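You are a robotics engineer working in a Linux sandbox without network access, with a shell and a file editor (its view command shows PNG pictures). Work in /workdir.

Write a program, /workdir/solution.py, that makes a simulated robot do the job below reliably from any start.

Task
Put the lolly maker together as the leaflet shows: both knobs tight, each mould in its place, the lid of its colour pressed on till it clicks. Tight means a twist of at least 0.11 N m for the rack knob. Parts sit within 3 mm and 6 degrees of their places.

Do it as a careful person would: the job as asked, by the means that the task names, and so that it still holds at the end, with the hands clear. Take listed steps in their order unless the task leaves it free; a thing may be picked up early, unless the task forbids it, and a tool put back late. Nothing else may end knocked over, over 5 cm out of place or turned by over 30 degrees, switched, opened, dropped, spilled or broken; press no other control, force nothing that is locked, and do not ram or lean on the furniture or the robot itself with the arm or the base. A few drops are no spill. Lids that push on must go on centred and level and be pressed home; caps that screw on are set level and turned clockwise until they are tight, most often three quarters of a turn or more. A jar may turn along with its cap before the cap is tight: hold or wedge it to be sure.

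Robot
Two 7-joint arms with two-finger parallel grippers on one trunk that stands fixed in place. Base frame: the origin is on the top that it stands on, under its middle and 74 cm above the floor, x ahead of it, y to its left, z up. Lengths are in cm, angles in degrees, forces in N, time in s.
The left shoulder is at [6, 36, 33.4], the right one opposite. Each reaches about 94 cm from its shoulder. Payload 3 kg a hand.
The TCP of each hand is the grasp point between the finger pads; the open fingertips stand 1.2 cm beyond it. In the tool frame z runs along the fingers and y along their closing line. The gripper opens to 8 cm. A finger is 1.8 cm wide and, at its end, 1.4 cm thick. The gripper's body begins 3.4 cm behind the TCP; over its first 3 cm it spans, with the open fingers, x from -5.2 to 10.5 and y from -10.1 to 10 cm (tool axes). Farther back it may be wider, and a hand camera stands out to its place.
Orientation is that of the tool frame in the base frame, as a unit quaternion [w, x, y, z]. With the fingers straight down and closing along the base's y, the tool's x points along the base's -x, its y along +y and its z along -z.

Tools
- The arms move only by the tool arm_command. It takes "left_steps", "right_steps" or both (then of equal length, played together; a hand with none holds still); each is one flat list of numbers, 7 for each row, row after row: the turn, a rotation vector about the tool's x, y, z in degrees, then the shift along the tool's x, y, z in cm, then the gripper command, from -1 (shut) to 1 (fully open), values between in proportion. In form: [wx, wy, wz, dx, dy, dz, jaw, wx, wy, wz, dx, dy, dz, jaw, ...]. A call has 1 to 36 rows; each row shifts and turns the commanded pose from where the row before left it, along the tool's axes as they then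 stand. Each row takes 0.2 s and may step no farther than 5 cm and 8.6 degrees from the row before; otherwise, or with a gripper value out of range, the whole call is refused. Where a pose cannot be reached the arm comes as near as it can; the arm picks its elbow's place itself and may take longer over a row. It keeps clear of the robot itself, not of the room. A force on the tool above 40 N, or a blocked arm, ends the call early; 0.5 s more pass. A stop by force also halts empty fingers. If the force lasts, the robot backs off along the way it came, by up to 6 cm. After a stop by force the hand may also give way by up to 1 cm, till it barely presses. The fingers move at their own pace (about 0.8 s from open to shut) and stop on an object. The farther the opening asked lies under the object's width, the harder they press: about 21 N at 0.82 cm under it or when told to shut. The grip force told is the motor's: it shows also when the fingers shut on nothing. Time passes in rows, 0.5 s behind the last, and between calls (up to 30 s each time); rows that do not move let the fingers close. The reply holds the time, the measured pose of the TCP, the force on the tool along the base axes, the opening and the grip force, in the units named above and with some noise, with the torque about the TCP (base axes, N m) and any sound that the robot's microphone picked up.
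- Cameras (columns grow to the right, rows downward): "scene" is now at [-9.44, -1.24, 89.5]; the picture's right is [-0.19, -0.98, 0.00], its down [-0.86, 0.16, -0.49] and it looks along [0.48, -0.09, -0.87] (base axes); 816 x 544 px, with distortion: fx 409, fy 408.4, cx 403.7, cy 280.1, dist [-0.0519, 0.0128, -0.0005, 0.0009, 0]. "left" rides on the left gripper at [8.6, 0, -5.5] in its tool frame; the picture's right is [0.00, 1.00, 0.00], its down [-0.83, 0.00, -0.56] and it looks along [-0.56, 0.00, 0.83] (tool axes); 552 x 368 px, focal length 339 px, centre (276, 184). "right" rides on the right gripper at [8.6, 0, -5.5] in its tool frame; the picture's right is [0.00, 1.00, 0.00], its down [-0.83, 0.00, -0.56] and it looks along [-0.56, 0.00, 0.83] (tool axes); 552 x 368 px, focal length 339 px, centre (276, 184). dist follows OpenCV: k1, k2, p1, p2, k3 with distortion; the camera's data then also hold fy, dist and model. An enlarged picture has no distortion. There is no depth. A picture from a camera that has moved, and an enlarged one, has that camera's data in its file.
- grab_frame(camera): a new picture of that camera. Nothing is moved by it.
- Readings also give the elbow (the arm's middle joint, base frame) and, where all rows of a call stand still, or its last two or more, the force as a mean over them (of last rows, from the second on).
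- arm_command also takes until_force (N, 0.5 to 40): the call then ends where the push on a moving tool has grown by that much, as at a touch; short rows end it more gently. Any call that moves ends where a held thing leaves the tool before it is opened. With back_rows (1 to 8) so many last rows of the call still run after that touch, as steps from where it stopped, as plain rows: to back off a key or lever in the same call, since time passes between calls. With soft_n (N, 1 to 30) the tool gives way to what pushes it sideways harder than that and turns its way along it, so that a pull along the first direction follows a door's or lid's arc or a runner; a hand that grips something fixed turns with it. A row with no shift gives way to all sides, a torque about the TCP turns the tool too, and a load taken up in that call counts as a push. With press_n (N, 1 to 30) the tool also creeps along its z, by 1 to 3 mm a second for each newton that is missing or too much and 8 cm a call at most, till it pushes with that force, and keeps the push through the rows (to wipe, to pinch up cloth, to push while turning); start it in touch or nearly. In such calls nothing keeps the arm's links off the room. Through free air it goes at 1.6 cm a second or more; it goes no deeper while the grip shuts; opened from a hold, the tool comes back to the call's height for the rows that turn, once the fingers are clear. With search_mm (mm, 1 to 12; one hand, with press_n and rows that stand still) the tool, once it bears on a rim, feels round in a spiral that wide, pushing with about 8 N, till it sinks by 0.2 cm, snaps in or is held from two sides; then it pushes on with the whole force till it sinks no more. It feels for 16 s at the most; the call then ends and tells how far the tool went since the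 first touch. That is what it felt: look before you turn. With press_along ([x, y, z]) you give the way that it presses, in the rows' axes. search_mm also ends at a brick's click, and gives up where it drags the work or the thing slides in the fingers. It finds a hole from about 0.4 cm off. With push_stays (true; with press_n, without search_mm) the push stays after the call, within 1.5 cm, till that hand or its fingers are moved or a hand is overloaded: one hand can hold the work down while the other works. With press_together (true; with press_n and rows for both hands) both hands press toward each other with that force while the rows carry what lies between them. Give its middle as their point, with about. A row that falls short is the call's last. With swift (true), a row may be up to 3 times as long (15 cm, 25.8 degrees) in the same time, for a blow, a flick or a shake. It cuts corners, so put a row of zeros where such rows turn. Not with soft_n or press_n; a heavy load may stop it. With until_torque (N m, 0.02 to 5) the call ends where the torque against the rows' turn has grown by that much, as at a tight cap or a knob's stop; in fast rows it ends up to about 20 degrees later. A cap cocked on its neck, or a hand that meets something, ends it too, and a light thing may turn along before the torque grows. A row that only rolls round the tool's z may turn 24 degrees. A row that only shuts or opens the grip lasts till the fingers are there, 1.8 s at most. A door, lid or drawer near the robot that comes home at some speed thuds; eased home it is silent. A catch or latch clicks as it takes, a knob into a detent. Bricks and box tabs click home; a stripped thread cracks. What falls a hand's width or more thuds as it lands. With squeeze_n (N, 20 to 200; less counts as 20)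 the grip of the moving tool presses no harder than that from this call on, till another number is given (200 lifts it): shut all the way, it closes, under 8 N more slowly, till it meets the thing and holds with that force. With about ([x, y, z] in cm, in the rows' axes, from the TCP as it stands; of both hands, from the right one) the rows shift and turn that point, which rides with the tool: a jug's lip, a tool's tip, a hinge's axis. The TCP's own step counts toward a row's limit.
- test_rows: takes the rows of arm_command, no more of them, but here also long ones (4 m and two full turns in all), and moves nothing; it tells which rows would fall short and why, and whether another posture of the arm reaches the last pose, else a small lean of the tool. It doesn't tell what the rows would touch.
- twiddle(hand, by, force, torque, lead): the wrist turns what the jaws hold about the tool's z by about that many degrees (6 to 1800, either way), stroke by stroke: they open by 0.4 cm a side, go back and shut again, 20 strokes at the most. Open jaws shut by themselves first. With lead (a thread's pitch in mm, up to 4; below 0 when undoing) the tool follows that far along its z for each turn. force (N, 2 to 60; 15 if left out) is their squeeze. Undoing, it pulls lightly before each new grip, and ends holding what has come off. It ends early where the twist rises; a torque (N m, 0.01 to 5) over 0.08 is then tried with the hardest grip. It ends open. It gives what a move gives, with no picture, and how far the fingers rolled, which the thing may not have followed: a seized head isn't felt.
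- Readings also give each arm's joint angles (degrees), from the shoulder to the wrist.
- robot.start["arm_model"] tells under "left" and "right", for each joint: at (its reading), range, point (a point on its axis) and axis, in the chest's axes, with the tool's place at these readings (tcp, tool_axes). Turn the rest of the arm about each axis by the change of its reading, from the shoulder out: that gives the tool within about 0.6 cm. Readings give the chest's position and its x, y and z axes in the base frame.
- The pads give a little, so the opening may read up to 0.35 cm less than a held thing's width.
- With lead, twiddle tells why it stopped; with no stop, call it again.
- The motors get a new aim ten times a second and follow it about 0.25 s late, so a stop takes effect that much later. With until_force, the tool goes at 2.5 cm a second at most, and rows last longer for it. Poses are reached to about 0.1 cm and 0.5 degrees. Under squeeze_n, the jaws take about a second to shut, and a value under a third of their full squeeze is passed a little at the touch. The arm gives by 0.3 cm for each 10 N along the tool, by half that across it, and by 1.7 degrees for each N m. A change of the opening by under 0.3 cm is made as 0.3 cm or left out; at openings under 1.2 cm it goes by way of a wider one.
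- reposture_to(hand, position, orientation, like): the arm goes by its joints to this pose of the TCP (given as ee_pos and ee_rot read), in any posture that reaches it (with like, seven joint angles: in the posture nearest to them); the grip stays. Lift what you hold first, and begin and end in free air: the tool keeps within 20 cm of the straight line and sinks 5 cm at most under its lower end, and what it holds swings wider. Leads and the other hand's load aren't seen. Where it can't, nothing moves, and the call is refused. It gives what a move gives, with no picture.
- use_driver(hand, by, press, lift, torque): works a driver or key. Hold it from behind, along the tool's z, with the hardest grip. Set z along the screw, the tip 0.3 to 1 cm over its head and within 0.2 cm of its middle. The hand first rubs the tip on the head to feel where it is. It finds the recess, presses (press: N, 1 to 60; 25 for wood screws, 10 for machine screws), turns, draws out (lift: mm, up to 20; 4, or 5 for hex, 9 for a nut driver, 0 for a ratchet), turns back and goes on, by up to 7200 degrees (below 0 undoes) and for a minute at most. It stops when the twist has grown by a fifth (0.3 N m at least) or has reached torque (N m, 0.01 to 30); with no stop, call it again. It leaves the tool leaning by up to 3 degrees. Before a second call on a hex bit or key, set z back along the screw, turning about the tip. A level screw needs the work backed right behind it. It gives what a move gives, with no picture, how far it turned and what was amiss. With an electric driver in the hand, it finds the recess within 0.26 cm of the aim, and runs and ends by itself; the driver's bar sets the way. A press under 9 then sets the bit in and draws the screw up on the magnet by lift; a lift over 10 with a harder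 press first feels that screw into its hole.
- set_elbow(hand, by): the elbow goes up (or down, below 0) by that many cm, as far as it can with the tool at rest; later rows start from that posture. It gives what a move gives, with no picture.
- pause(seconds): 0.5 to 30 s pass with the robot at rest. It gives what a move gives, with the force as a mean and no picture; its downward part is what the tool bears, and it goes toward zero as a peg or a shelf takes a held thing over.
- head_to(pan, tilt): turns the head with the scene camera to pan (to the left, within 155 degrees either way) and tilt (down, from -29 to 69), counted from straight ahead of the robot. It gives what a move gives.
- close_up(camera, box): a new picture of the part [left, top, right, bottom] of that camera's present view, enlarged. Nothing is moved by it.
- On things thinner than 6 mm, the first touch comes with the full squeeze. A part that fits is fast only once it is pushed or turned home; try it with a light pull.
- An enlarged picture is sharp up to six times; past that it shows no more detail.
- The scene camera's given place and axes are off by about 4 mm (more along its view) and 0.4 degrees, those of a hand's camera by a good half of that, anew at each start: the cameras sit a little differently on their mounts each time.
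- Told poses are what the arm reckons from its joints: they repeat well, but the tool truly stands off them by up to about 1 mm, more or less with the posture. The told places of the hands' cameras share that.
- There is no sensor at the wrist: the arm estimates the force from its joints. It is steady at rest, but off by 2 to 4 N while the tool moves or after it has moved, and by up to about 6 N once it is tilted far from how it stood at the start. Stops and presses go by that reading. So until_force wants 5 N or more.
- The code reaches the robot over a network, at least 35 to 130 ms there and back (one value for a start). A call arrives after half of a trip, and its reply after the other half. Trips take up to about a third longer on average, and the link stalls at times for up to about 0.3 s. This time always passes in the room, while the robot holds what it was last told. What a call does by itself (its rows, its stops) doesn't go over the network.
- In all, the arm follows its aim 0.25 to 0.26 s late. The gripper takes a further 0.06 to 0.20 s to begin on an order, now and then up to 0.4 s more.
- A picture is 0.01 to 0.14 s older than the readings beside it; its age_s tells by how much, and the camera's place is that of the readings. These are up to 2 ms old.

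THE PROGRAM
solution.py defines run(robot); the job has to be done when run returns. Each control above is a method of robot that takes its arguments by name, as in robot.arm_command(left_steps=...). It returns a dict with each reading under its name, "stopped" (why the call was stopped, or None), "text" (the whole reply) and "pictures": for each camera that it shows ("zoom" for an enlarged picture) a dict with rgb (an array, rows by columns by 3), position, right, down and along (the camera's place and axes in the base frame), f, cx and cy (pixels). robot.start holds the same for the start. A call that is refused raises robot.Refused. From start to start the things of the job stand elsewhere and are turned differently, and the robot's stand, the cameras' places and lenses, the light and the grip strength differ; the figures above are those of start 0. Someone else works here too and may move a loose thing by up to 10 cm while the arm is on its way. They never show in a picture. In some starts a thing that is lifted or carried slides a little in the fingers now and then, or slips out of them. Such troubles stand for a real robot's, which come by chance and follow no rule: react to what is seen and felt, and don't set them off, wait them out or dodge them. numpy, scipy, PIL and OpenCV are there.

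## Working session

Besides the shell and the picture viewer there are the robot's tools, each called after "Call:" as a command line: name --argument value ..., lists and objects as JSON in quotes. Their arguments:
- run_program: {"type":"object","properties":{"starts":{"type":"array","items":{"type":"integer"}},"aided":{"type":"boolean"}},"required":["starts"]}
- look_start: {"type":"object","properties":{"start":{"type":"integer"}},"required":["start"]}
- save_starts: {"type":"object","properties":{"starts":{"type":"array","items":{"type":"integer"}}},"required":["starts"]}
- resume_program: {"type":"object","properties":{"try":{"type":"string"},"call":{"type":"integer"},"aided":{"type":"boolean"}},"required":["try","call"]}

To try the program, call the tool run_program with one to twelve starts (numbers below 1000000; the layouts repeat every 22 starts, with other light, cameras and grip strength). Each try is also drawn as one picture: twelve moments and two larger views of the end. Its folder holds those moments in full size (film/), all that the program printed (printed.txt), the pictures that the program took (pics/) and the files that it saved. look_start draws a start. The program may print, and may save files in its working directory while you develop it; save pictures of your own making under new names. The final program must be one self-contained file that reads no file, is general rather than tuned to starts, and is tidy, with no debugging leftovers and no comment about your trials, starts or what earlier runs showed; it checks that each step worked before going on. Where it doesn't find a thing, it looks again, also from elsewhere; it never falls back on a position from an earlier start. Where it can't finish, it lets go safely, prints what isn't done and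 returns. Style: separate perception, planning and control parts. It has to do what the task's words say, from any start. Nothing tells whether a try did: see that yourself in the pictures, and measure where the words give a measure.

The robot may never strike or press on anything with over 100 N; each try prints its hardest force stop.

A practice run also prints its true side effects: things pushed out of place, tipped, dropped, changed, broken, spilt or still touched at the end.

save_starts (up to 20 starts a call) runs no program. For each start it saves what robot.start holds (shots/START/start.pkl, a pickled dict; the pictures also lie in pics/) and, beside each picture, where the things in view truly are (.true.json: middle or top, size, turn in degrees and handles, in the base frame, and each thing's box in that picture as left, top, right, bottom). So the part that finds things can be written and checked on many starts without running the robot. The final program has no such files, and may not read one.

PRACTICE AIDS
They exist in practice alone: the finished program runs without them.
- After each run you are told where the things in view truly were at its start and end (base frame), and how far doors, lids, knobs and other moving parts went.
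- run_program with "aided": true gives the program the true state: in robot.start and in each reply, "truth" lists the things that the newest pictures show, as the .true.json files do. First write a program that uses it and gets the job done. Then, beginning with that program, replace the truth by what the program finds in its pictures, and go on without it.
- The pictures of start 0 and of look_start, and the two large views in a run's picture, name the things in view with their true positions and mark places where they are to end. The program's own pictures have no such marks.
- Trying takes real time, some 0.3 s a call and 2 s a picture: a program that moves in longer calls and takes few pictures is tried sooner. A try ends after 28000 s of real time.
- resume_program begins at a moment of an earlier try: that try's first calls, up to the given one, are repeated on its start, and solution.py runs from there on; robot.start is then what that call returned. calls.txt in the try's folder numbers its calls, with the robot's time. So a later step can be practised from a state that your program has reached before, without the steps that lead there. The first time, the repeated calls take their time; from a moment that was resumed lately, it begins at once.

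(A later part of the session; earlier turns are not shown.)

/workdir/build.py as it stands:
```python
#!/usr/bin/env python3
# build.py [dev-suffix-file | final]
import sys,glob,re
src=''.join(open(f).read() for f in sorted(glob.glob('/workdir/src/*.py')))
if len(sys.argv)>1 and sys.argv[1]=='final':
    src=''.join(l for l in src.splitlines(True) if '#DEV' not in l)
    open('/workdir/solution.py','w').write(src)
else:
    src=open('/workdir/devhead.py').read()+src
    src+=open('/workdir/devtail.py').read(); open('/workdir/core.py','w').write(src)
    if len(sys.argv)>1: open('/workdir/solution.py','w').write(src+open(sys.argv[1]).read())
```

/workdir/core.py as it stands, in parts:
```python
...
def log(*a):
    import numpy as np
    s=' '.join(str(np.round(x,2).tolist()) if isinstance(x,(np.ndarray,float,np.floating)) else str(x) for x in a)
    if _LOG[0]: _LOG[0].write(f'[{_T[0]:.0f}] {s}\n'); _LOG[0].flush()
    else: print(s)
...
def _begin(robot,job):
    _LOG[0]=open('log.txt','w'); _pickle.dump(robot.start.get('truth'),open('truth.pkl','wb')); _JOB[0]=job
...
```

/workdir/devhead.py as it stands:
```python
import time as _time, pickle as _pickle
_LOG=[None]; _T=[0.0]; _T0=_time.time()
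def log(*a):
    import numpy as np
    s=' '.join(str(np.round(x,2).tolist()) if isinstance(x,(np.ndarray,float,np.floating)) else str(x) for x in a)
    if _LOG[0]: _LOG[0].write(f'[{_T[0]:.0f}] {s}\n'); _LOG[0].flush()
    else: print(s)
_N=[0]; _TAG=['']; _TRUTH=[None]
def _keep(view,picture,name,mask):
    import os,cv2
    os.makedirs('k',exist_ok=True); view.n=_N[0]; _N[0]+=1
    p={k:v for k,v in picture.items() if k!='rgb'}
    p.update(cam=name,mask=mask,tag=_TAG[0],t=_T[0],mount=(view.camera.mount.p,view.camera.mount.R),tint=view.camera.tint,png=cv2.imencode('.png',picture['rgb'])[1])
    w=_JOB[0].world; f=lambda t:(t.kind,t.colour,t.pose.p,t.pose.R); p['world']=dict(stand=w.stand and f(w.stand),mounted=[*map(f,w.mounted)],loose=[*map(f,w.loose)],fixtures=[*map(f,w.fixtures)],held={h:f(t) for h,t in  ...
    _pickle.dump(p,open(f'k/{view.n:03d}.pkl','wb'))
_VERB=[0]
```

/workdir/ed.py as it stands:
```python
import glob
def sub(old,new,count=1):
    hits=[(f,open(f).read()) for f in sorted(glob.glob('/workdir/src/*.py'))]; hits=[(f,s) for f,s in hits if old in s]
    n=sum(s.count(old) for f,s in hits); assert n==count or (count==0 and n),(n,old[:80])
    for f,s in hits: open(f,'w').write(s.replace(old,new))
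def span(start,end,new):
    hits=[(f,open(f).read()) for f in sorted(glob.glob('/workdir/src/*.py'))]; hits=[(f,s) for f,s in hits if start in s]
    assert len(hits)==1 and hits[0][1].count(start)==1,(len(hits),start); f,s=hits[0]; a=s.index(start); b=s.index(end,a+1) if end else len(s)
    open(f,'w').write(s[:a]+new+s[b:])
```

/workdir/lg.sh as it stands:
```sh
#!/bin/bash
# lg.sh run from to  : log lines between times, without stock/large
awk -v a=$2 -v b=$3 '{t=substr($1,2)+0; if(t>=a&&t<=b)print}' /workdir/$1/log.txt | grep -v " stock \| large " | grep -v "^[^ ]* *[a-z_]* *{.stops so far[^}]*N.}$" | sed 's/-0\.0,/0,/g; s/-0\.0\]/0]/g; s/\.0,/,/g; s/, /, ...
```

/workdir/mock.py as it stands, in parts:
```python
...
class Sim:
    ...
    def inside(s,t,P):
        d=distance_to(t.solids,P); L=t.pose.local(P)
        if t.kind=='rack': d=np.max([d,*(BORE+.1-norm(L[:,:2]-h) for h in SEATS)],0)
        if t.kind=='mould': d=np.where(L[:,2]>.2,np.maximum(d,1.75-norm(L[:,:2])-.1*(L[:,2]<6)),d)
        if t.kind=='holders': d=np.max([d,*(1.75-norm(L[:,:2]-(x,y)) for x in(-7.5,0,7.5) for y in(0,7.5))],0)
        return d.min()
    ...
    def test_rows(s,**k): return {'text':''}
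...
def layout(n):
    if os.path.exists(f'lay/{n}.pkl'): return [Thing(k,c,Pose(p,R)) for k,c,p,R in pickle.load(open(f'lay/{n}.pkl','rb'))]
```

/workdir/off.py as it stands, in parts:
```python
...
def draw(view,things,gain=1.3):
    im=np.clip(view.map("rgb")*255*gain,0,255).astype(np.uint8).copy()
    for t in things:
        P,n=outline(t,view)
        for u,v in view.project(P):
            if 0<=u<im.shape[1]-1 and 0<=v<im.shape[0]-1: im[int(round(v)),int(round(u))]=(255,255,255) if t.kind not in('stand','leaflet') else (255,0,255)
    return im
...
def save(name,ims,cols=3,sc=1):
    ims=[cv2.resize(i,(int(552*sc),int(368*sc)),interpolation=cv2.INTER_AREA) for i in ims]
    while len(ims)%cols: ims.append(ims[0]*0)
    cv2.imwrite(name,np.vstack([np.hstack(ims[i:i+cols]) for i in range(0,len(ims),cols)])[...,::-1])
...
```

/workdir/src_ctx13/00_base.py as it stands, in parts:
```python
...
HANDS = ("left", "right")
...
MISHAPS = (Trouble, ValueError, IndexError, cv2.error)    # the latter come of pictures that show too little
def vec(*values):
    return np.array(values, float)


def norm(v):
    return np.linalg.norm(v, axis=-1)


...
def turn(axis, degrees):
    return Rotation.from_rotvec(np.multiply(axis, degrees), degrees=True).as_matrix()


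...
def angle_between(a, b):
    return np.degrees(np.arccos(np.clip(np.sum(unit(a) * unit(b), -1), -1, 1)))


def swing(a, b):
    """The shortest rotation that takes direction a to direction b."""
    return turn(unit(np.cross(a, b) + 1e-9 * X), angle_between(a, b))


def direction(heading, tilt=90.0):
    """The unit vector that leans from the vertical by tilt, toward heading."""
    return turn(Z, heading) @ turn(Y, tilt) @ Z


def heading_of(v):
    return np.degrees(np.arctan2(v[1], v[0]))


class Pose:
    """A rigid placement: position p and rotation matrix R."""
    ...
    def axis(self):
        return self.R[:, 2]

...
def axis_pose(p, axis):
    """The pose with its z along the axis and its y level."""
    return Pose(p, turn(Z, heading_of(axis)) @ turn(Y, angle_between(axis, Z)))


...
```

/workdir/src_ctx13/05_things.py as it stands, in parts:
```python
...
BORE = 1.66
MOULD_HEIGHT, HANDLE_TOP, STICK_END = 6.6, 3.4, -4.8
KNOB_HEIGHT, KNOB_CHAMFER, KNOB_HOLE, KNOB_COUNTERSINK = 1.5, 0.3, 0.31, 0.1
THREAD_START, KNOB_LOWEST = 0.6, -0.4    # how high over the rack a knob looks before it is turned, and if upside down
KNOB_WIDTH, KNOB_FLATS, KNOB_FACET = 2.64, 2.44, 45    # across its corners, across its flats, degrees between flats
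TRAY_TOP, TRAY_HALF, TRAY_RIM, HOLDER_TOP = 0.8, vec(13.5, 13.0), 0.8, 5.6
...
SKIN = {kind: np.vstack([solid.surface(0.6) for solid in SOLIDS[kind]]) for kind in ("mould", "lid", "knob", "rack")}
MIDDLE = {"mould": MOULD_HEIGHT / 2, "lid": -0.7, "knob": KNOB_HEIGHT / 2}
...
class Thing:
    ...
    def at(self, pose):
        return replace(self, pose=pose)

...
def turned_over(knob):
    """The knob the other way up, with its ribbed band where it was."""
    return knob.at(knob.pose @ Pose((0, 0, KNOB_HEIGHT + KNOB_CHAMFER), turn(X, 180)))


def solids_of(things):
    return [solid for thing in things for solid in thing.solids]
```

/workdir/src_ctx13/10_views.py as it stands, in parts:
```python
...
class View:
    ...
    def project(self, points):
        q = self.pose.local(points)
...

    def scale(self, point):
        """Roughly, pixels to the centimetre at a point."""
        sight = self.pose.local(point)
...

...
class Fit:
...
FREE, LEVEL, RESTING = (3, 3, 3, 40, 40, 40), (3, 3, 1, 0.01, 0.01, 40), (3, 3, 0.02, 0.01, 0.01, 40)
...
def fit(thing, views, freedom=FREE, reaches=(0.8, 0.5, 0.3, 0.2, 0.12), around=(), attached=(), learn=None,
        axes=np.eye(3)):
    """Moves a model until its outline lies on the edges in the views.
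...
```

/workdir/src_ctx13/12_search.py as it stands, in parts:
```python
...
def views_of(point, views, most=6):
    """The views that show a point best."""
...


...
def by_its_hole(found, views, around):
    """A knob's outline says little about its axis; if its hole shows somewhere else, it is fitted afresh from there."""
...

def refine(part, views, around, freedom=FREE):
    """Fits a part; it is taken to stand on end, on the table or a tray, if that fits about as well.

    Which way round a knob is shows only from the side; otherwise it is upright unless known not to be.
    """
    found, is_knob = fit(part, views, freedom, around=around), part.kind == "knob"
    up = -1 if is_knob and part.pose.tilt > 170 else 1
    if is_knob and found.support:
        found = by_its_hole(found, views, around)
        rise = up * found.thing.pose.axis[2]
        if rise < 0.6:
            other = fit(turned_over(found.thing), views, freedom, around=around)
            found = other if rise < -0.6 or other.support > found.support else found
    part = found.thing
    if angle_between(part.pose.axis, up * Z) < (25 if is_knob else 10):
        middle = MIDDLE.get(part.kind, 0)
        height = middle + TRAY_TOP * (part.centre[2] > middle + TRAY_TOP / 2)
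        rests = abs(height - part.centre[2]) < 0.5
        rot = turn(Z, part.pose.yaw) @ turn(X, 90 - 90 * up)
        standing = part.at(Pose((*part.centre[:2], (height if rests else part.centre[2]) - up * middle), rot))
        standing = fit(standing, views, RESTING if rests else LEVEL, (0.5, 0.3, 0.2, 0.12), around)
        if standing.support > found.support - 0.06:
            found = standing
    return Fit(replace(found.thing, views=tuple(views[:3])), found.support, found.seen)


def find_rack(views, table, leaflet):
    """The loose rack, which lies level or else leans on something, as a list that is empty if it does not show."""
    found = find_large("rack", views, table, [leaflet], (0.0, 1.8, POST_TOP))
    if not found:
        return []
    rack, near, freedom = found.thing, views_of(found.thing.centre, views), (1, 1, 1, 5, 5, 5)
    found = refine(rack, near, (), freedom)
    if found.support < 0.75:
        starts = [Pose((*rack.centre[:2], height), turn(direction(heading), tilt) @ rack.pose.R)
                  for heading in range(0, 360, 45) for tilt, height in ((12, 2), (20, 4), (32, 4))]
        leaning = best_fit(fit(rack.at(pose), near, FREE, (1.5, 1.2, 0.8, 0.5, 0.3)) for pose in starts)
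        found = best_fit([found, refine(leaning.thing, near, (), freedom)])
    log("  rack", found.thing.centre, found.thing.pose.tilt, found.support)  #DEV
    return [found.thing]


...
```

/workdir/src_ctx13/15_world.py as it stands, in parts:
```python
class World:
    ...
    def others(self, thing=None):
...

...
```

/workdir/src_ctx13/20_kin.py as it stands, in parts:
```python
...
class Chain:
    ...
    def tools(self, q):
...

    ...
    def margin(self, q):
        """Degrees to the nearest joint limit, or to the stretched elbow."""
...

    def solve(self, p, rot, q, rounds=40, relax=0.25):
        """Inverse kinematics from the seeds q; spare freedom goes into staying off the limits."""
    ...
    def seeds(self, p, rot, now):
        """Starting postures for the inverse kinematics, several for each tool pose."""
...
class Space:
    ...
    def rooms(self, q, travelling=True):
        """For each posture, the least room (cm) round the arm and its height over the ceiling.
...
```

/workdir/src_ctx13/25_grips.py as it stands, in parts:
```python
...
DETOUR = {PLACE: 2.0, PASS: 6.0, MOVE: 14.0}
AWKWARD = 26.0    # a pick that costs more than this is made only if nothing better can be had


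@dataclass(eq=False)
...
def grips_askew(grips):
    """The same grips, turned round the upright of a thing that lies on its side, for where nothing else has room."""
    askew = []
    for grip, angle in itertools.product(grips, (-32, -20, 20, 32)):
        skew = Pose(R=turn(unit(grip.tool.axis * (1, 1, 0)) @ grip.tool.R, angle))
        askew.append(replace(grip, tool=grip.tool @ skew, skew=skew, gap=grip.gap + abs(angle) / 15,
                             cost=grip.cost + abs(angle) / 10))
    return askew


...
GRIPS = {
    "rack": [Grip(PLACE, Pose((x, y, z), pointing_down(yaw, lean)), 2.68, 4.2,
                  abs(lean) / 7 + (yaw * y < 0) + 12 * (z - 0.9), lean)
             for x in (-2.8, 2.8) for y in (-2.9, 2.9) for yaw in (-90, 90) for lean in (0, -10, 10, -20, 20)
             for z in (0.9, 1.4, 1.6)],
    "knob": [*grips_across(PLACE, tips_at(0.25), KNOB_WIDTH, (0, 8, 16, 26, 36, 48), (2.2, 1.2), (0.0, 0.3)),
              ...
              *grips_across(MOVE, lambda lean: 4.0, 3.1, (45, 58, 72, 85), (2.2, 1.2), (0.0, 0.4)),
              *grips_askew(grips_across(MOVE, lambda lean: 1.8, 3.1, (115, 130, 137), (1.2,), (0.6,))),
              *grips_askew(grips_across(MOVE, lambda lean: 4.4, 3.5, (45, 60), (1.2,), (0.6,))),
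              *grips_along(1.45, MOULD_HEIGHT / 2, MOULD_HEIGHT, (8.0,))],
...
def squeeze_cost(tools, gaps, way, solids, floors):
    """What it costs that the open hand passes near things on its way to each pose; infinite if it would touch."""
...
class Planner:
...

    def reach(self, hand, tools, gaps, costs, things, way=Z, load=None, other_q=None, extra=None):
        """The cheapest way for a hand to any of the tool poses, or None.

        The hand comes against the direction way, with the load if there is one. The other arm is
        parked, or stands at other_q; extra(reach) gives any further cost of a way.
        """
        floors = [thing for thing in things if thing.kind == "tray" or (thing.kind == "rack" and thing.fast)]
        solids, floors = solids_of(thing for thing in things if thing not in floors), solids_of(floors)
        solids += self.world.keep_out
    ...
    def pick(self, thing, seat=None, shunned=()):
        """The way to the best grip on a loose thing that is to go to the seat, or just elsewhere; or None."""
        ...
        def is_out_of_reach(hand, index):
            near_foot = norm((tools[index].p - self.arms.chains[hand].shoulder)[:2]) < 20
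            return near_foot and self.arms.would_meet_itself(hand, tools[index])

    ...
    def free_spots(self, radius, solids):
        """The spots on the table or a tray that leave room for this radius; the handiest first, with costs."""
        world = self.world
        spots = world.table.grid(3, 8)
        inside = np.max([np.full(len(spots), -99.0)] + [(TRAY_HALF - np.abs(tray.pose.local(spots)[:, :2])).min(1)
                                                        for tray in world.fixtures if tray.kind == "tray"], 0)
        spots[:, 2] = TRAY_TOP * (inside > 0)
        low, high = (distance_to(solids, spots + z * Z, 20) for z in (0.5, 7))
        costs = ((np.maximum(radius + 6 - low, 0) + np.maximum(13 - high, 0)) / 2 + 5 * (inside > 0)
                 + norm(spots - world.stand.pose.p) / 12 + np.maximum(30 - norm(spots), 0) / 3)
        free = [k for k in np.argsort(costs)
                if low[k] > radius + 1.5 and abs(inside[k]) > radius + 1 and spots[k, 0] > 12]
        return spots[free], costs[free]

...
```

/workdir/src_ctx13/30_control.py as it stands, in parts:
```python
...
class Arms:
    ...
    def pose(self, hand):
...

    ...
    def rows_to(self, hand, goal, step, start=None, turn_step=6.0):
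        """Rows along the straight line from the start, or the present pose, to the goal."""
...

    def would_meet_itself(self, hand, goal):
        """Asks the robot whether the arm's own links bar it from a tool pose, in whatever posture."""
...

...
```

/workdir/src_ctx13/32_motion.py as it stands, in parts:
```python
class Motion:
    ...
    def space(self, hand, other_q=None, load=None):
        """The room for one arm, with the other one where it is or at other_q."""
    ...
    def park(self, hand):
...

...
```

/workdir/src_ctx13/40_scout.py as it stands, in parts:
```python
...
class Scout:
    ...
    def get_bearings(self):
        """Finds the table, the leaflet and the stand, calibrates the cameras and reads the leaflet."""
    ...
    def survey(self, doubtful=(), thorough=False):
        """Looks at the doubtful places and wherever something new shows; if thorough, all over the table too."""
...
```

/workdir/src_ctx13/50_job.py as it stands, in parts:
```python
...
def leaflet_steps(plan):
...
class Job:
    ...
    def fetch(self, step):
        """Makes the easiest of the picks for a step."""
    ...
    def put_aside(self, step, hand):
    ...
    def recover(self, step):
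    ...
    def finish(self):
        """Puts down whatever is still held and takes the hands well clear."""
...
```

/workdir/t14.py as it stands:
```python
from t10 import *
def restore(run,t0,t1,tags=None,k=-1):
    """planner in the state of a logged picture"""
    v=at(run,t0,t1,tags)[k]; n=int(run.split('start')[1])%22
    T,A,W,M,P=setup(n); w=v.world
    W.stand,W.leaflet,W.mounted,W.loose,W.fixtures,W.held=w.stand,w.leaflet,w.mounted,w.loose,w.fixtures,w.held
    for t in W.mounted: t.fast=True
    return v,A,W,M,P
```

```bash
cd /workdir && cat > _e.py <<'EOF'
from ed import *
span('def refine(part, views','def find_rack', '''def at_rest(part, up):
    """The part as it would stand on end, or a mould lie on its side, and the freedom that leaves; or None."""
    middle = MIDDLE.get(part.kind, 0)
    if angle_between(part.pose.axis, up * Z) < (25 if part.kind == "knob" else 10):
        rot, height = turn(Z, part.pose.yaw) @ turn(X, 90 - 90 * up), middle
    elif part.kind == "mould" and abs(part.pose.tilt - LYING_TILT) < 8:
        rot, height = swing(Z, direction(heading_of(part.pose.axis), LYING_TILT)), LYING_HEIGHT
    else:
        return None
    height += TRAY_TOP * (part.centre[2] > height + TRAY_TOP / 2)
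    rests = abs(height - part.centre[2]) < 0.5
    centre = vec(*part.centre[:2], height if rests else part.centre[2])
    return part.at(Pose(centre - middle * rot[:, 2], rot)), RESTING if rests else LEVEL


def refine(part, views, around, freedom=FREE):
    """Fits a part; it is taken to rest squarely on the table or a tray if that fits about as well.

    Which way round a knob is shows only from the side; otherwise it is upright unless known not to be.
    """
    found, is_knob = fit(part, views, freedom, around=around), part.kind == "knob"
    up = -1 if is_knob and part.pose.tilt > 170 else 1
    if is_knob and found.support:
        found = by_its_hole(found, views, around)
        rise = up * found.thing.pose.axis[2]
        if rise < 0.6:
            other = fit(turned_over(found.thing), views, freedom, around=around)
            found = other if rise < -0.6 or other.support > found.support else found
    resting = at_rest(found.thing, up)
    if resting:
        other = fit(resting[0], views, resting[1], (0.5, 0.3, 0.2, 0.12), around)
        found = other if other.support > found.support - 0.06 else found
    return Fit(replace(found.thing, views=tuple(views[:3])), found.support, found.seen)


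''')
sub('''MOULD_HEIGHT, HANDLE_TOP, STICK_END = 6.6, 3.4, -4.8
''','''MOULD_HEIGHT, HANDLE_TOP, STICK_END = 6.6, 3.4, -4.8
LYING_TILT, LYING_HEIGHT = 85.6, 1.53    # of a mould's axis and middle, when it lies on its side
''')
sub('''            near_foot = norm((tools[index].p - self.arms.chains[hand].shoulder)[:2]) < 20
''','''            near_foot = any(norm((tools[index].p - chain.shoulder)[:2]) < 20 for chain in self.arms.chains.values())
''')
sub("itertools.product(grips, (-32, -20, 20, 32))","itertools.product(grips, (-44, -32, -20, 20, 32, 44))")
sub("lambda lean: 1.8, 3.1, (115, 130, 137), (1.2,), (0.6,))","lambda lean: 1.8, 3.1, (115, 125, 135), (1.2,), (0.6, 1.1))")
sub("lambda lean: 4.4, 3.5, (45, 60), (1.2,), (0.6,))","lambda lean: 4.4, 3.5, (45, 60), (1.2,), (0.6, 1.1))")
EOF
python _e.py && ./build.py d0.py && cat > t42.py <<'EOF'
from t14 import *
for t0,t1 in((1000,1010),(1027,1037),(1180,1191)):
    V=at('runs/040_start209',t0,t1); w=V[0].world
    t=min(w.loose,key=lambda t:norm(t.centre[:2]-(18.4,-38.7)))
    f=refine(t,views_of(t.centre,V,5),w.others(t)); print(t.centre,t.pose.tilt,'->',f.thing.centre,f.thing.pose.tilt,f.support)
v,A,W,M,P=restore('runs/040_start209',1000,1010)
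t=min(W.loose,key=lambda t:norm(t.centre[:2]-(18.4,-38.7)))
import time
for alone in (0,1):
  if alone: W.loose=[t]
  for M.leeway in (0,1.2,2.4):
    t0=time.time(); r=P.pick(t); print(alone,M.leeway,r and (r.hand,r.grip.use,r.grip.lean,r.grip.width,round(r.gap,1),round(r.cost,1),r.way.round(1),r.tool.axis.round(2),r.q.round()),round(time.time()-t0,1))
print({k:len(g) for k,g in GRIPS.items()})
EOF
OMP_NUM_THREADS=1 python t42.py; grep -n "test_rows" -A12 mock.py | head -40
```

```text
[ 18.4  -38.68   1.39] 86.12951936808537 -> [ 18.48 -38.59   1.07] 87.28523644486907 0.9715447154471545
[ 18.57 -38.64   1.06] 80.7798527173514 -> [ 18.58 -38.62   1.18] 80.38421355147503 0.8358778625954199
[ 18.51 -38.62   1.23] 80.68864836387529 -> [ 18.56 -38.65   1.25] 80.94827463909418 0.9653846153846154
0 0 None 2.5
    test right [18.45, -38.6, 2.83] [-0.04, -0.06, -1.0] 
    test right [17.62, -39.95, 1.91] [-0.18, 0.65, -0.74] 
0 1.2 ('right', 'move', 0.0, 6.6, 8.0, np.float64(33.2), array([0.6, 0. , 0.8]), array([-0.04, -0.06, -1.  ]), array([  97.,   18., -111.,  161., -153.,  -30.,   -7.])) 2.7
    test left [19.34, -37.16, 1.81] [-0.36, -0.31, -0.88] 
    test right [18.45, -38.6, 2.83] [-0.04, -0.06, -1.0] 
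0 2.4 ('left', 'move', -115, 3.1, 5.6, np.float64(31.5), array([0.3, 0.5, 0.8]), array([-0.36, -0.31, -0.88]), array([ 26.,  49.,  50., 105., -14.,  33., -69.])) 2.9
    test right [19.63, -36.7, 2.01] [-0.66, -0.35, -0.67] 
    test right [19.63, -36.7, 2.01] [-0.58, -0.48, -0.66] 
1 0 ('right', 'move', 135, 3.1, 6.4, np.float64(30.4), array([0., 0., 1.]), array([-0.66, -0.35, -0.67]), array([ 66., -30., -63., 170., -33.,  81.,  16.])) 3.4
    test left [19.63, -36.7, 2.01] [-0.66, -0.35, -0.67] 
    test right [19.63, -36.7, 2.01] [-0.66, -0.35, -0.67] 
    test right [19.41, -37.06, 1.6] [-0.36, -0.59, -0.72] 
    test right [19.63, -36.7, 2.01] [-0.58, -0.48, -0.66] 
1 1.2 ('right', 'pass', 130, 2.8, 5.0, np.float64(26.3), array([0.6, 0. , 0.8]), array([-0.36, -0.59, -0.72]), array([-29., -18.,  51., 168., -16.,  59., -29.])) 3.6
    test left [19.63, -36.7, 2.01] [-0.58, -0.48, -0.66] 
    test right [19.63, -36.7, 2.01] [-0.66, -0.35, -0.67] 
    test left [19.34, -37.16, 1.81] [-0.36, -0.31, -0.88] 
    test right [19.41, -37.06, 1.6] [-0.36, -0.59, -0.72] 
    test right [19.63, -36.7, 2.01] [-0.58, -0.48, -0.66] 
    test right [18.45, -38.6, 2.83] [-0.04, -0.06, -1.0] 
1 2.4 ('right', 'pass', 130, 2.8, 5.0, np.float64(25.6), array([0.6, 0. , 0.8]), array([-0.36, -0.59, -0.72]), array([-29., -18.,  51., 168., -16.,  59., -29.])) 3.5
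{'rack': 120, 'knob': 2784, 'mould': 5760, 'lid': 6528}
176:    def test_rows(s,**k): return {'text':''}
177-    def pause(s,seconds): s.t+=seconds; return s.reply()
178-    def reposture_to(s,hand,position,orientation,like):
179-        q0=s.q[hand]; n=int(np.abs(like-q0).max()/4)+1; s.t+=1+n*.12
180-        for q in np.linspace(q0,like,n+1)[1:]:
181-            why=s.place(hand,q)
182-            if why: return s.reply(why)
183-            d,a,b=s.touch(hand)
184-            if d<-.1: s.warn('collision in transit',a,b,d,s.tool[hand].p)
185-        return s.reply()
186-    def twiddle(s,hand,by,force=15,torque=None,lead=0):
187-        s.jaw(hand,-1); t=s.held.get(hand,(None,))[0]; s.t+=by/15; why=None
188-        if t in s.spin:
```

```bash
cd /workdir && cat > t43.py <<'EOF'
from t14 import *
ims=[]
for t0,t1 in((1000,1010),(1027,1037),(1180,1191),(980,990)):
    V=at('runs/040_start209',t0,t1); w=V[0].world
    t=min(w.loose,key=lambda t:norm(t.centre[:2]-(18.4,-38.7)))
    vs=views_of(t.centre,V,5); f=fit(t,vs,around=w.others(t)); r=at_rest(f.thing,1); g=fit(r[0],vs,r[1],(0.5,0.3,0.2,0.12),w.others(t))
    print(f.thing.centre,f.thing.pose.tilt,f.support,'|',g.thing.centre,g.thing.pose.tilt,g.support,r[1],[(round(v.scale(t.centre)),v.camera.slack) for v in vs])
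    if t0==1000:
        v=vs[0]; u=v.project(t.centre[None])[0].astype(int)
        for th in (f.thing,g.thing): ims.append(cv2.resize(draw(v,[th])[u[1]-50:u[1]+50,u[0]-75:u[0]+75],(552,368),interpolation=cv2.INTER_NEAREST))
save('a.png',ims,2)
EOF
OMP_NUM_THREADS=1 python t43.py
```

```text
[ 18.48 -38.59   1.07] 87.28523644486907 0.9715447154471545 | [ 18.56 -38.64   1.52] 85.59993477365354 0.683206106870229 (3, 3, 0.02, 0.01, 0.01, 40) [(14, 0.05), (14, 0.05)]
[ 18.58 -38.62   1.18] 80.38421355147503 0.8358778625954199 | [ 18.58 -38.63   1.52] 85.59992220496564 0.7406015037593985 (3, 3, 0.02, 0.01, 0.01, 40) [(14, 0.05), (14, 0.05)]
[ 18.56 -38.65   1.25] 80.94827463909418 0.9653846153846154 | [ 18.56 -38.64   1.52] 85.59994223310599 0.7575757575757576 (3, 3, 0.02, 0.01, 0.01, 40) [(14, 0.05), (14, 0.05)]
[ 18.42 -38.67   1.43] 86.28747137681027 1.0 | [ 18.41 -38.68   1.52] 85.60023270961138 1.0 (3, 3, 0.02, 0.01, 0.01, 40) [(31, 0.05)]
```

View /workdir/a.png

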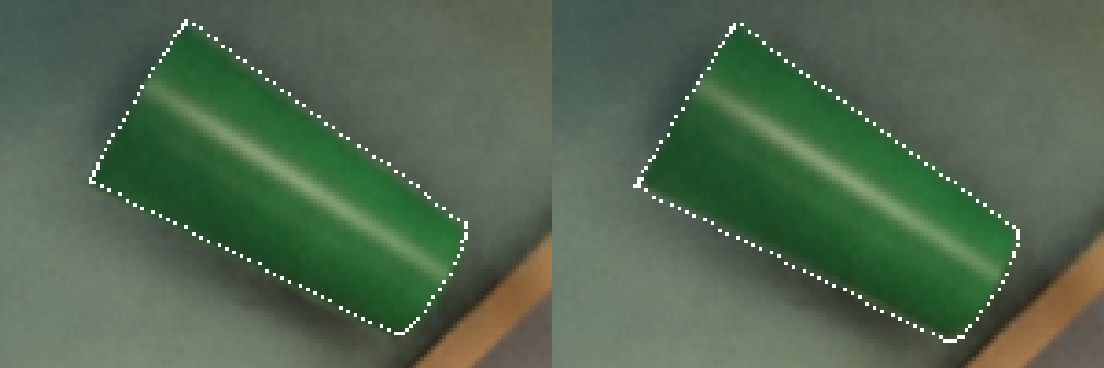

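```bash
cd /workdir && cat > _e.py <<'EOF'
from ed import *
sub('''        found = other if other.support > found.support - 0.06 else found
    return Fit(replace''','''        sunk = found.thing.pose(SKIN[part.kind])[:, 2].min() < -0.15
        found = other if other.support > found.support - (0.35 if sunk else 0.06) else found
    return Fit(replace''')
EOF
python _e.py && cat > d11.py <<'EOF'


def run(robot):
    job = Job(robot)
    _begin(robot, job)
    job.scout.get_bearings()
    job.steps = leaflet_steps(job.scout.plan)
    job.survey()
    world, motion, arms = job.world, job.motion, job.arms
    def lying():
        return [t for t in world.loose if t.kind == "mould" and t.pose.tilt > 45 and norm(t.centre[:2] - (6, -36)) < 20]
    t = lying()[0]
    for hand in HANDS:
        motion.park(hand)
    if _ORACLE:
        frame = axis_pose(t.pose.p, t.pose.axis)
        G = [g for g in GRIPS["mould"] if (frame.R @ g.tool.axis)[2] < -.62]
        tools = [frame @ g.tool for g in G]
        floors = solids_of(x for x in world.fixtures if x.kind == "tray")
        c = np.concatenate([squeeze_cost(tools[k:k + 200], [g.gap for g in G[k:k + 200]], Z, t.solids, floors) for k in range(0, len(G), 200)])
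        ok = np.flatnonzero(np.isfinite(c))
        keep, world.loose = world.loose, [t]
        for hand in HANDS:
            sp = motion.space(hand, motion.PARKED)
            for k in ok:
                p, r = tools[k].p[None], tools[k].R[None]
                sd = sp.chain.seeds(p, r, motion.PARKED)[0]
                q, s = sp.chain.solve(np.repeat(p, len(sd), 0), np.repeat(r, len(sd), 0), sd)
                q = q[s]
                if not len(q):
                    continue
                room, mar = sp.rooms(q, False)[0], sp.chain.margin(q)
                j = np.argmax(room - 10 * (mar < 2.5))
                if room[j] > -2.5 and mar[j] > 2.5:
                    steps = [float(v) for row in arms.rows_to(hand, tools[k], 100, turn_step=100) for v in row]
                    text = robot.test_rows(**{f"{hand}_steps": steps})["text"]
                    log("ORACLE", hand, G[k].lean, G[k].width, G[k].gap, tools[k].p, tools[k].axis, q[j].round(), "room", room[j], "mar", mar[j], text[27:330])
        world.loose = keep
    step = next(s for s in job.steps if s.kind == "mould" and s.colour == t.colour)
    step.takes = lambda thing: thing.kind == "mould" and thing.colour == t.colour and thing.pose.tilt > 45 and norm(thing.centre[:2] - (6, -36)) < 20
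    for _ in range(7):
        if not lying():
            break
        log("STEP")
        try:
            job.fetch(step)
            if world.held:
                job.put_aside(step, next(iter(world.held)))
        except MISHAPS as trouble:
            print("Trouble", trouble)
            log("TROUBLE", trouble)
            job.recover(step)
    print("lying left", len(lying()))
    job.finish()


_ORACLE = True
EOF
./build.py d11.py && OMP_NUM_THREADS=1 python t42.py 2>&1 | head -3; cat m1.py | head -40; cat > t44.py <<'EOF'
from t10 import *
for n in range(22):
    T=mock.layout(n)
    for t in T[5:]:
        d=norm(t.centre[:2]-(6,-36))
        if d<22: print(n,t,t.centre.round(1),round(t.pose.tilt),round(heading_of(t.pose.axis)),round(d,1))
EOF
python t44.py
```

```text
[ 18.4  -38.68   1.39] 86.12951936808537 -> [ 18.56 -38.64   1.52] 85.59993477365354 0.683206106870229
[ 18.57 -38.64   1.06] 80.7798527173514 -> [ 18.58 -38.63   1.52] 85.59992220496564 0.7406015037593985
[ 18.51 -38.62   1.23] 80.68864836387529 -> [ 18.56 -38.64   1.52] 85.59994223310599 0.7575757575757576
import sys,os,core,mock,time,traceback
from core import *
exec(open(sys.argv[1]).read(),core.__dict__)
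for n in map(int,sys.argv[2:]):
    S=mock.Sim(n%22,mock.layout(n%22),n,float(os.environ.get('SLIP',0))); d=f'/workdir/mk/{n}'; os.system(f'rm -rf {d}; mkdir -p {d}'); os.chdir(d); core._N[0]=0; t0=time.time()
    S.moves=int(os.environ.get('MOVES',0))
    try: core.run(S)
    except Exception: print(traceback.format_exc()[-900:])
    print(n,'sim',round(S.t),'real',round(time.time()-t0),'clicked',len(S.clicked),'knobs',list(S.spin.values()),flush=True); os.system('grep "SIM " log.txt | cut -c1-150 | head'); os.chdir('/workdir')
2 red mould [ 24.9 -44.4   3.3] 0 0 20.7
3 red mould [ 22.3 -36.5   4.1] 0 0 16.3
4 green mould [ 19.3 -42.2   1.5] 86 -24 14.7
5 green mould [ 23.4 -41.1   3.3] 0 0 18.1
5 red mould [ 25.  -32.6   4.1] 0 0 19.3
6 green mould [ 18.7 -39.8   3.3] 0 0 13.3
7 green mould [ 17.9 -42.8   1.5] 86 -3 13.7
8 red mould [ 25.7 -30.3   4.1] 0 0 20.5
9 red mould [ 24.5 -37.2   4.1] 0 0 18.5
10 green mould [ 24.8 -37.7   4.1] 0 0 18.9
11 green mould [ 18.5 -38.7   1.5] 86 -122 12.8
12 green mould [ 24.1 -38.8   4.1] 0 0 18.3
12 red mould [ 22.7 -29.7   4.1] 0 0 17.8
14 green mould [ 19.5 -38.8   1.5] 86 -134 13.8
16 red mould [ 19.9 -33.5   4.1] 0 0 14.1
17 rack [ 19.5 -19.    1.8] 0 0 21.7
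19 red mould [ 26.3 -35.4   4.1] 0 0 20.3
21 green mould [ 19.8 -32.6   4.1] 0 0 14.2
21 red mould [ 26.8 -36.5   4.1] 0 0 20.8
```

```bash
cd /workdir && (OMP_NUM_THREADS=1 python m1.py d11.py 11 & OMP_NUM_THREADS=1 python m1.py d11.py 14; wait) 2>&1 | tail -20; grep -c ORACLE mk/11/log.txt mk/14/log.txt; grep " pick " mk/11/log.txt mk/14/log.txt | cut -c1-220
```

```text
lying left 0
14 sim 433 real 116 clicked 0 knobs []
[286] SIM falls green mould [20.09, -40.77, 1.77]
[333] SIM falls green mould [20.11, -43.79, 1.82]
[395] SIM falls green mould [29.09, 7.2, 1.82]
Trouble the right hand has missed the green mould
Trouble the green mould is not where it was
Trouble the green mould is not where it was
Trouble the green mould is not where it was
lying left 1
11 sim 528 real 164 clicked 0 knobs []
[442] SIM off-centre grip green mould 222 -0.45
[443] SIM falls green mould [18.3, -38.3, 1.48]
mk/11/log.txt:32
mk/14/log.txt:56
mk/11/log.txt:[221] pick rack [22.29, -17.3, 1.79] tilt 0.0 left place 0 2.68 4.2 cost 4.42 [6.82, 31.2, 63.72, 131.08, -43.25, 42.69, -123.52]
mk/11/log.txt:[296] pick red mould [28.4, -35.9, 4.1] tilt 0.0 left place -20 3.35 5.35 cost 6.84 [43.83, 59.31, 39.08, 68.58, -14.7, 62.78, -91.02]
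mk/11/log.txt:[355] pick red mould [29.0, -27.9, 4.1] tilt 0.0 left place 0 3.35 5.35 cost 4.66 [32.38, 47.25, 46.12, 94.47, -39.72, 55.91, -131.08]
mk/11/log.txt:[424] pick green mould [18.52, -38.7, 1.53] tilt 85.6 right move 135 3.1 6.43 cost 30.18 [65.1, -27.64, -61.05, 170.26, -31.84, 80.59, 14.53]
mk/11/log.txt:[451] pick green mould [18.51, -38.7, 1.53] tilt 85.6 right move 0.0 6.6 8.0 cost 32.04 [42.47, 22.21, -67.77, 166.02, -139.12, -27.45, -34.35]
mk/11/log.txt:[483] pick green mould [18.51, -38.7, 1.53] tilt 85.6 right move 135 3.1 6.43 cost 33.18 [64.95, -27.6, -61.0, 170.26, -31.76, 80.55, 14.53]
mk/11/log.txt:[496] pick green mould [18.51, -38.7, 1.53] tilt 85.6 right move 0.0 6.6 8.0 cost 35.04 [42.47, 22.21, -67.77, 166.02, -139.12, -27.45, -34.35]
mk/14/log.txt:[205] pick red mould [26.6, -28.19, 4.1] tilt 0.0 left place -10 3.35 5.35 cost 5.52 [34.98, 41.71, 40.14, 101.63, -24.53, 42.43, -48.09]
mk/14/log.txt:[253] pick green mould [19.51, -38.78, 1.53] tilt 85.6 right pass 130 2.8 5.0 cost 20.2 [-15.31, -12.72, 46.28, 164.08, -4.79, 67.27, -16.02]
mk/14/log.txt:[307] pick green mould [17.74, -37.45, 1.53] tilt 85.6 right pass 130 2.8 5.0 cost 20.86 [19.62, -19.17, -65.92, 163.63, -4.97, 67.96, 22.21]
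mk/14/log.txt:[360] pick green mould [16.95, -44.65, 1.53] tilt 85.6 right pass 100 2.8 5.0 cost 16.19 [-79.2, 4.84, 66.78, 164.36, 156.59, -28.69, -185.27]
```

```bash
cd /workdir && ./lg.sh mk/14 240 400 220 | grep -v ORACLE | head -50; ./lg.sh mk/11 420 500 220 | head -30; grep -n "falls" -B12 mock.py | head -70
```

```text
[253] stand [0.01,0,0.0] 0.02 sup 0.95 0.67
[253] rack [23.32,-15.36,0.8] 0.0 0.99
[253] mounted 0 loose 15
[253] STEP
[253] test left [21.13,-37.09,2.13] [-0.67,-0.35,-0.65] 
[253] test right [21.13,-37.09,2.13] [-0.67,-0.35,-0.65] 
[253] test left [20.92,-37.31,2.37] [-0.43,-0.24,-0.87] 
[253] test right [20.83,-37.4,1.73] [-0.48,-0.51,-0.71] 
[253] test right [20.69,-37.54,1.84] [-0.17,-0.18,-0.97] 
[253] test right [21.13,-37.09,2.13] [-0.72,-0.21,-0.66] 
[253] pick green mould [19.51,-38.78,1.53] tilt 85.6 right pass 130 2.8 5.0 cost 20.2 [-15.31,-12.72,46.28,164.08,-4.79,67.27,-16.02]
[258] confirm green mould [19.51,-38.78,1.53] shift 0.01 sup 1.0 1.0 share 0.94
[258] joint [19.51,-38.78,1.53] tilt 85.6 sup 1.0
[262] advance right short [0,0,0.0] force [0,0,0.0]
[263] closed right gap 2.98 for 2.8 force [0,0,0.0]
[266] held [0.02,0,0.02] [0,-0.26,0.01] sup 1.0 0.54 gap 2.98
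[266] set down right [22.01,-40.77,2.14]
[281] SIMTOUCH -0.04 green mould table
[286] STOP the force on the tool rose 
[286] advance right short [0,0,0.0] force [0,0,0.0]
[286] SIM falls green mould [20.09,-40.77,1.77]
[307] stand [0.28,0.02,0] -0.02 sup 0.95 1.0
[307] rack [22.41,-15.48,1.77] 0.0 0.94
[307] mounted 0 loose 15
[307] STEP
[307] test right [18.81,-39.08,1.81] [-0.6,0.47,-0.65] 
[307] test right [18.79,-39.05,1.73] [-0.38,0.58,-0.71] 
[307] test right [18.64,-36.95,2.55] [-0.62,-0.34,-0.71] 
[307] test right [19.02,-39.4,2.13] [-0.6,0.47,-0.65] 
[307] pick green mould [17.74,-37.45,1.53] tilt 85.6 right pass 130 2.8 5.0 cost 20.86 [19.62,-19.17,-65.92,163.63,-4.97,67.96,22.21]
[317] confirm green mould [17.74,-37.45,1.53] shift 0.02 sup 1.0 1.0 share 0.94
[317] joint [17.75,-37.44,1.54] tilt 85.6 sup 1.0
[322] advance right short [0,0,0] force [0,0,0.0]
[322] closed right gap 2.98 for 2.8 force [0,0,0.0]
[326] held [0.02,0,0.01] [0.06,0.31,-0.07] sup 1.0 0.54 gap 2.98
[326] set down right [21.44,-45.12,2.15]
[328] SIMTOUCH -0.02 green mould table
[333] STOP the force on the tool rose 
[333] advance right short [0,0,0] force [0,0,0.0]
[333] SIM falls green mould [20.11,-43.79,1.82]
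[360] stand [0.06,0.01,0] -0.01 sup 0.95 1.0
[360] rack [23.34,-15.37,0.8] 0.0 1.0
[360] mounted 0 loose 15
[360] STEP
[360] test right [18.51,-44.22,1.51] [-0.24,-0.07,-0.97] 
[360] pick green mould [16.95,-44.65,1.53] tilt 85.6 right pass 100 2.8 5.0 cost 16.19 [-79.2,4.84,66.78,164.36,156.59,-28.69,-185.27]
[369] confirm green mould [16.95,-44.65,1.53] shift 0.03 sup 1.0 1.0 share 0.95
[369] joint [16.93,-44.66,1.55] tilt 85.6 sup 1.0
[373] advance right short [0,0,0.0] force [0,0,0.0]
[374] closed right gap 2.98 for 2.8 force [0,0,0.0]
[424] stand [-0.02,-0.01,0.0] -0.1 sup 0.69 0.65
[424] rack [53.14,40.27,0.58] 0.74 0.88
[424] mounted 0 loose 15
[424] STEP
[424] test right [19.74,-36.71,2.13] [-0.58,-0.49,-0.65] 
[424] test right [19.74,-36.71,2.13] [-0.66,-0.36,-0.66] 
[424] test right [19.74,-36.71,2.13] [-0.58,-0.49,-0.65] 
[424] test right [19.74,-36.71,2.13] [-0.66,-0.36,-0.66] 
[424] pick green mould [18.52,-38.7,1.53] tilt 85.6 right move 135 3.1 6.43 cost 30.18 [65.1,-27.64,-61.05,170.26,-31.84,80.59,14.53]
[438] confirm green mould [18.52,-38.7,1.53] shift 0.03 sup 1.0 1.0 share 0.93
[438] joint [18.51,-38.7,1.53] tilt 85.6 sup 1.0
[442] advance right short [0,0,0.0] force [0,0,0.0]
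[442] SIM off-centre grip green mould 222 -0.45
[443] closed right gap 4.19 for 3.1 force [0,0,0.0]
[443] SIM falls green mould [18.3,-38.3,1.48]
[447] TROUBLE the right hand has missed the green mould
[451] stand [-0.01,0.01,0.0] 0.01 sup 0.97 1.0
[451] rack [53.1,40.15,0.8] 0.0 0.78
[451] mounted 0 loose 15
[451] STEP
[451] test right [18.89,-38.81,2.92] [-0.26,0.07,-0.96] 
[451] test right [19.73,-36.72,2.13] [-0.58,-0.48,-0.65] 
[451] test right [18.89,-38.81,2.92] [-0.26,0.07,-0.96] 
[451] test right [19.73,-36.72,2.13] [-0.66,-0.36,-0.66] 
[451] test right [19.73,-36.72,2.13] [-0.58,-0.48,-0.65] 
[451] pick green mould [18.51,-38.7,1.53] tilt 85.6 right move 0.0 6.6 8.0 cost 32.04 [42.47,22.21,-67.77,166.02,-139.12,-27.45,-34.35]
[468] confirm green mould [18.51,-38.7,1.53] shift 0.0 sup 0.0 1.0 share -0.58
[468] TROUBLE the green mould is not where it was
[483] stand [0,0,0.0] 0.0 sup 0.97 1.0
[483] rack [53.1,40.15,0.8] 0.0 0.78
117-        L=s.stand.pose.inverse()@t.pose
118-        if t.kind=='knob' and s.stud(t) and L.p[2]<7 and L.tilt<20: s.spin[t]=0; t.pose=s.stand.pose@Pose((*s.stud(t),5.35)); return
119-        if t.kind=='knob' and s.stud(t) and L.p[2]<7.5 and L.tilt>160: t.pose=s.stand.pose@Pose((*s.stud(t),RACK_TOP+1.5),turn(X,180)); s.free=t; return
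120-        for k,z,at in [('mould',PLATE_TOP,h) for h in SEATS]+[('lid',7.4,h) for h in SEATS]+[('rack',POST_TOP,(0,0))]:
121-            if t.kind==k and norm(L.p[:2]-at)<.35 and L.p[2]<z+2.5 and L.tilt<8: t.pose=s.stand.pose@flat_pose(*at,z,np.round(L.yaw/180)*180 if k=='rack' else L.yaw); return
122-        P=t.pose(s.P[t.kind]); others=[o for o in s.things if o is not t]
123-        if min(P[:,2].min(),*(s.inside(o,P) for o in others))<.5 and (t.pose.tilt<10 or t.kind=='lid'): return
124-        if t.kind=='knob' and P[:,2].min()<1.6:
125-            ax=direction(heading_of(t.pose.axis),0 if t.pose.tilt<55 else 90 if t.pose.tilt<122 else 180); log('SIM knob settles',t.pose.tilt,P[:,2].min(),ax)
126-            t.pose=axis_pose(t.centre-.75*ax,ax); t.pose.p[2]-=t.pose(s.P[t.kind])[:,2].min()
127-            if min(s.inside(o,t.pose(s.P[t.kind])) for o in others)<-.02: t.pose.p[2]+=.8
128-            return
129:        log('SIM falls',t,t.centre)
--
152-        R=np.reshape(steps,(-1,7))
153-        if len(R)>36 or (norm(R[:,3:6])>5).any() or ((norm(R[:,:3])>8.6)&((norm(R[:,:2])>1e-6)|(abs(R[:,2])>24)|(norm(R[:,3:6])>0.3))).any() or (abs(R[:,6])>1).any(): raise Refused('bad rows')
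154-        return R
155-    def arm_command(s,left_steps=None,right_steps=None,until_force=None,until_torque=None,press_n=None,**o):
156-        for h,steps in (('left',left_steps),('right',right_steps)):
157-            if steps is None: continue
158-            own=s.held.get(h,(None,))[0]
159-            if press_n and press_n>15 and own and own.kind=='lid' and own.pose.p[2]<7.7 and own not in s.clicked: s.clicked.add(own); s.heard='snap'
160-            for r in s.rows(h,steps):
161-                s.t+=.2; n=int(norm(r[3:6])/(.1 if until_force else 1.))+1; p0=s.tool[h]; d0=s.touch(h)[0] if np.any(r[:6]) else 0
162-                for k in range(1,n+1) if np.any(r[:6]) else ():
163-                    g=p0@Pose(r[3:6]*k/n,turn(r[:3],k/n)); q,ok=s.ch[h].solve(g.p[None],g.R[None],s.q[h][None],14,.03)
164:                    if not ok[0]: s.warn('falls short',h,s.calls); return s.reply('the arm fell short')
```

```bash
cd /workdir && cat > _e.py <<'EOF'
from ed import *
sub('''        costs = ((np.maximum(radius + 6 - low, 0) + np.maximum(13 - high, 0)) / 2 + 5 * (inside > 0)
                 + norm(spots - world.stand.pose.p) / 12 + np.maximum(30 - norm(spots), 0) / 3)
        free = [k for k in np.argsort(costs)
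                if low[k] > radius + 1.5 and abs(inside[k]) > radius + 1 and spots[k, 0] > 12]
''','''        from_feet = self.from_feet(spots)
        costs = ((np.maximum(radius + 6 - low, 0) + np.maximum(13 - high, 0)) / 2 + 5 * (inside > 0)
                 + norm(spots - world.stand.pose.p) / 12 + np.maximum(30 - np.minimum(norm(spots), from_feet), 0) / 3)
        free = [k for k in np.argsort(costs) if low[k] > radius + 1.5 and abs(inside[k]) > radius + 1
                and spots[k, 0] > 12 and from_feet[k] > NEAR_FOOT]
''')
sub('''            near_foot = any(norm((tools[index].p - chain.shoulder)[:2]) < 20 for chain in self.arms.chains.values())
            return near_foot and self.arms.would_meet_itself(hand, tools[index])
''','''            return self.from_feet(tools[index].p) < NEAR_FOOT and self.arms.would_meet_itself(hand, tools[index])
''')
sub('''    def reach(self, hand, tools, gaps''','''    def from_feet(self, points):
        """How far the points lie from the nearer of the two arms' feet."""
        return np.min([norm((points - chain.shoulder)[..., :2]) for chain in self.arms.chains.values()], 0)

    def reach(self, hand, tools, gaps''')
sub('''AWKWARD = 26.0    # a pick that costs more than this is made only if nothing better can be had
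''','''AWKWARD = 26.0    # a pick that costs more than this is made only if nothing better can be had
NEAR_FOOT = 20.0    # nearer than this to an arm's foot, the robot's own body is easily in the way
''')
EOF
python _e.py && sed -i 's/^    t = lying()\[0\]/    t = lying()[0]\n    world.loose = [x for x in world.loose if x.kind != "rack" or True]/' d11.py && ./build.py d11.py && (OMP_NUM_THREADS=1 python m1.py d11.py 14) 2>&1 | tail; grep " set down " mk/14/log.txt
```

```text
lying left 0
14 sim 311 real 90 clicked 0 knobs []
[277] SIM falls green mould [56.09, -7.77, 1.77]
[217] set down left [62.09, -1.77, 5.85]
[266] set down right [57.45, -9.12, 2.14]
```

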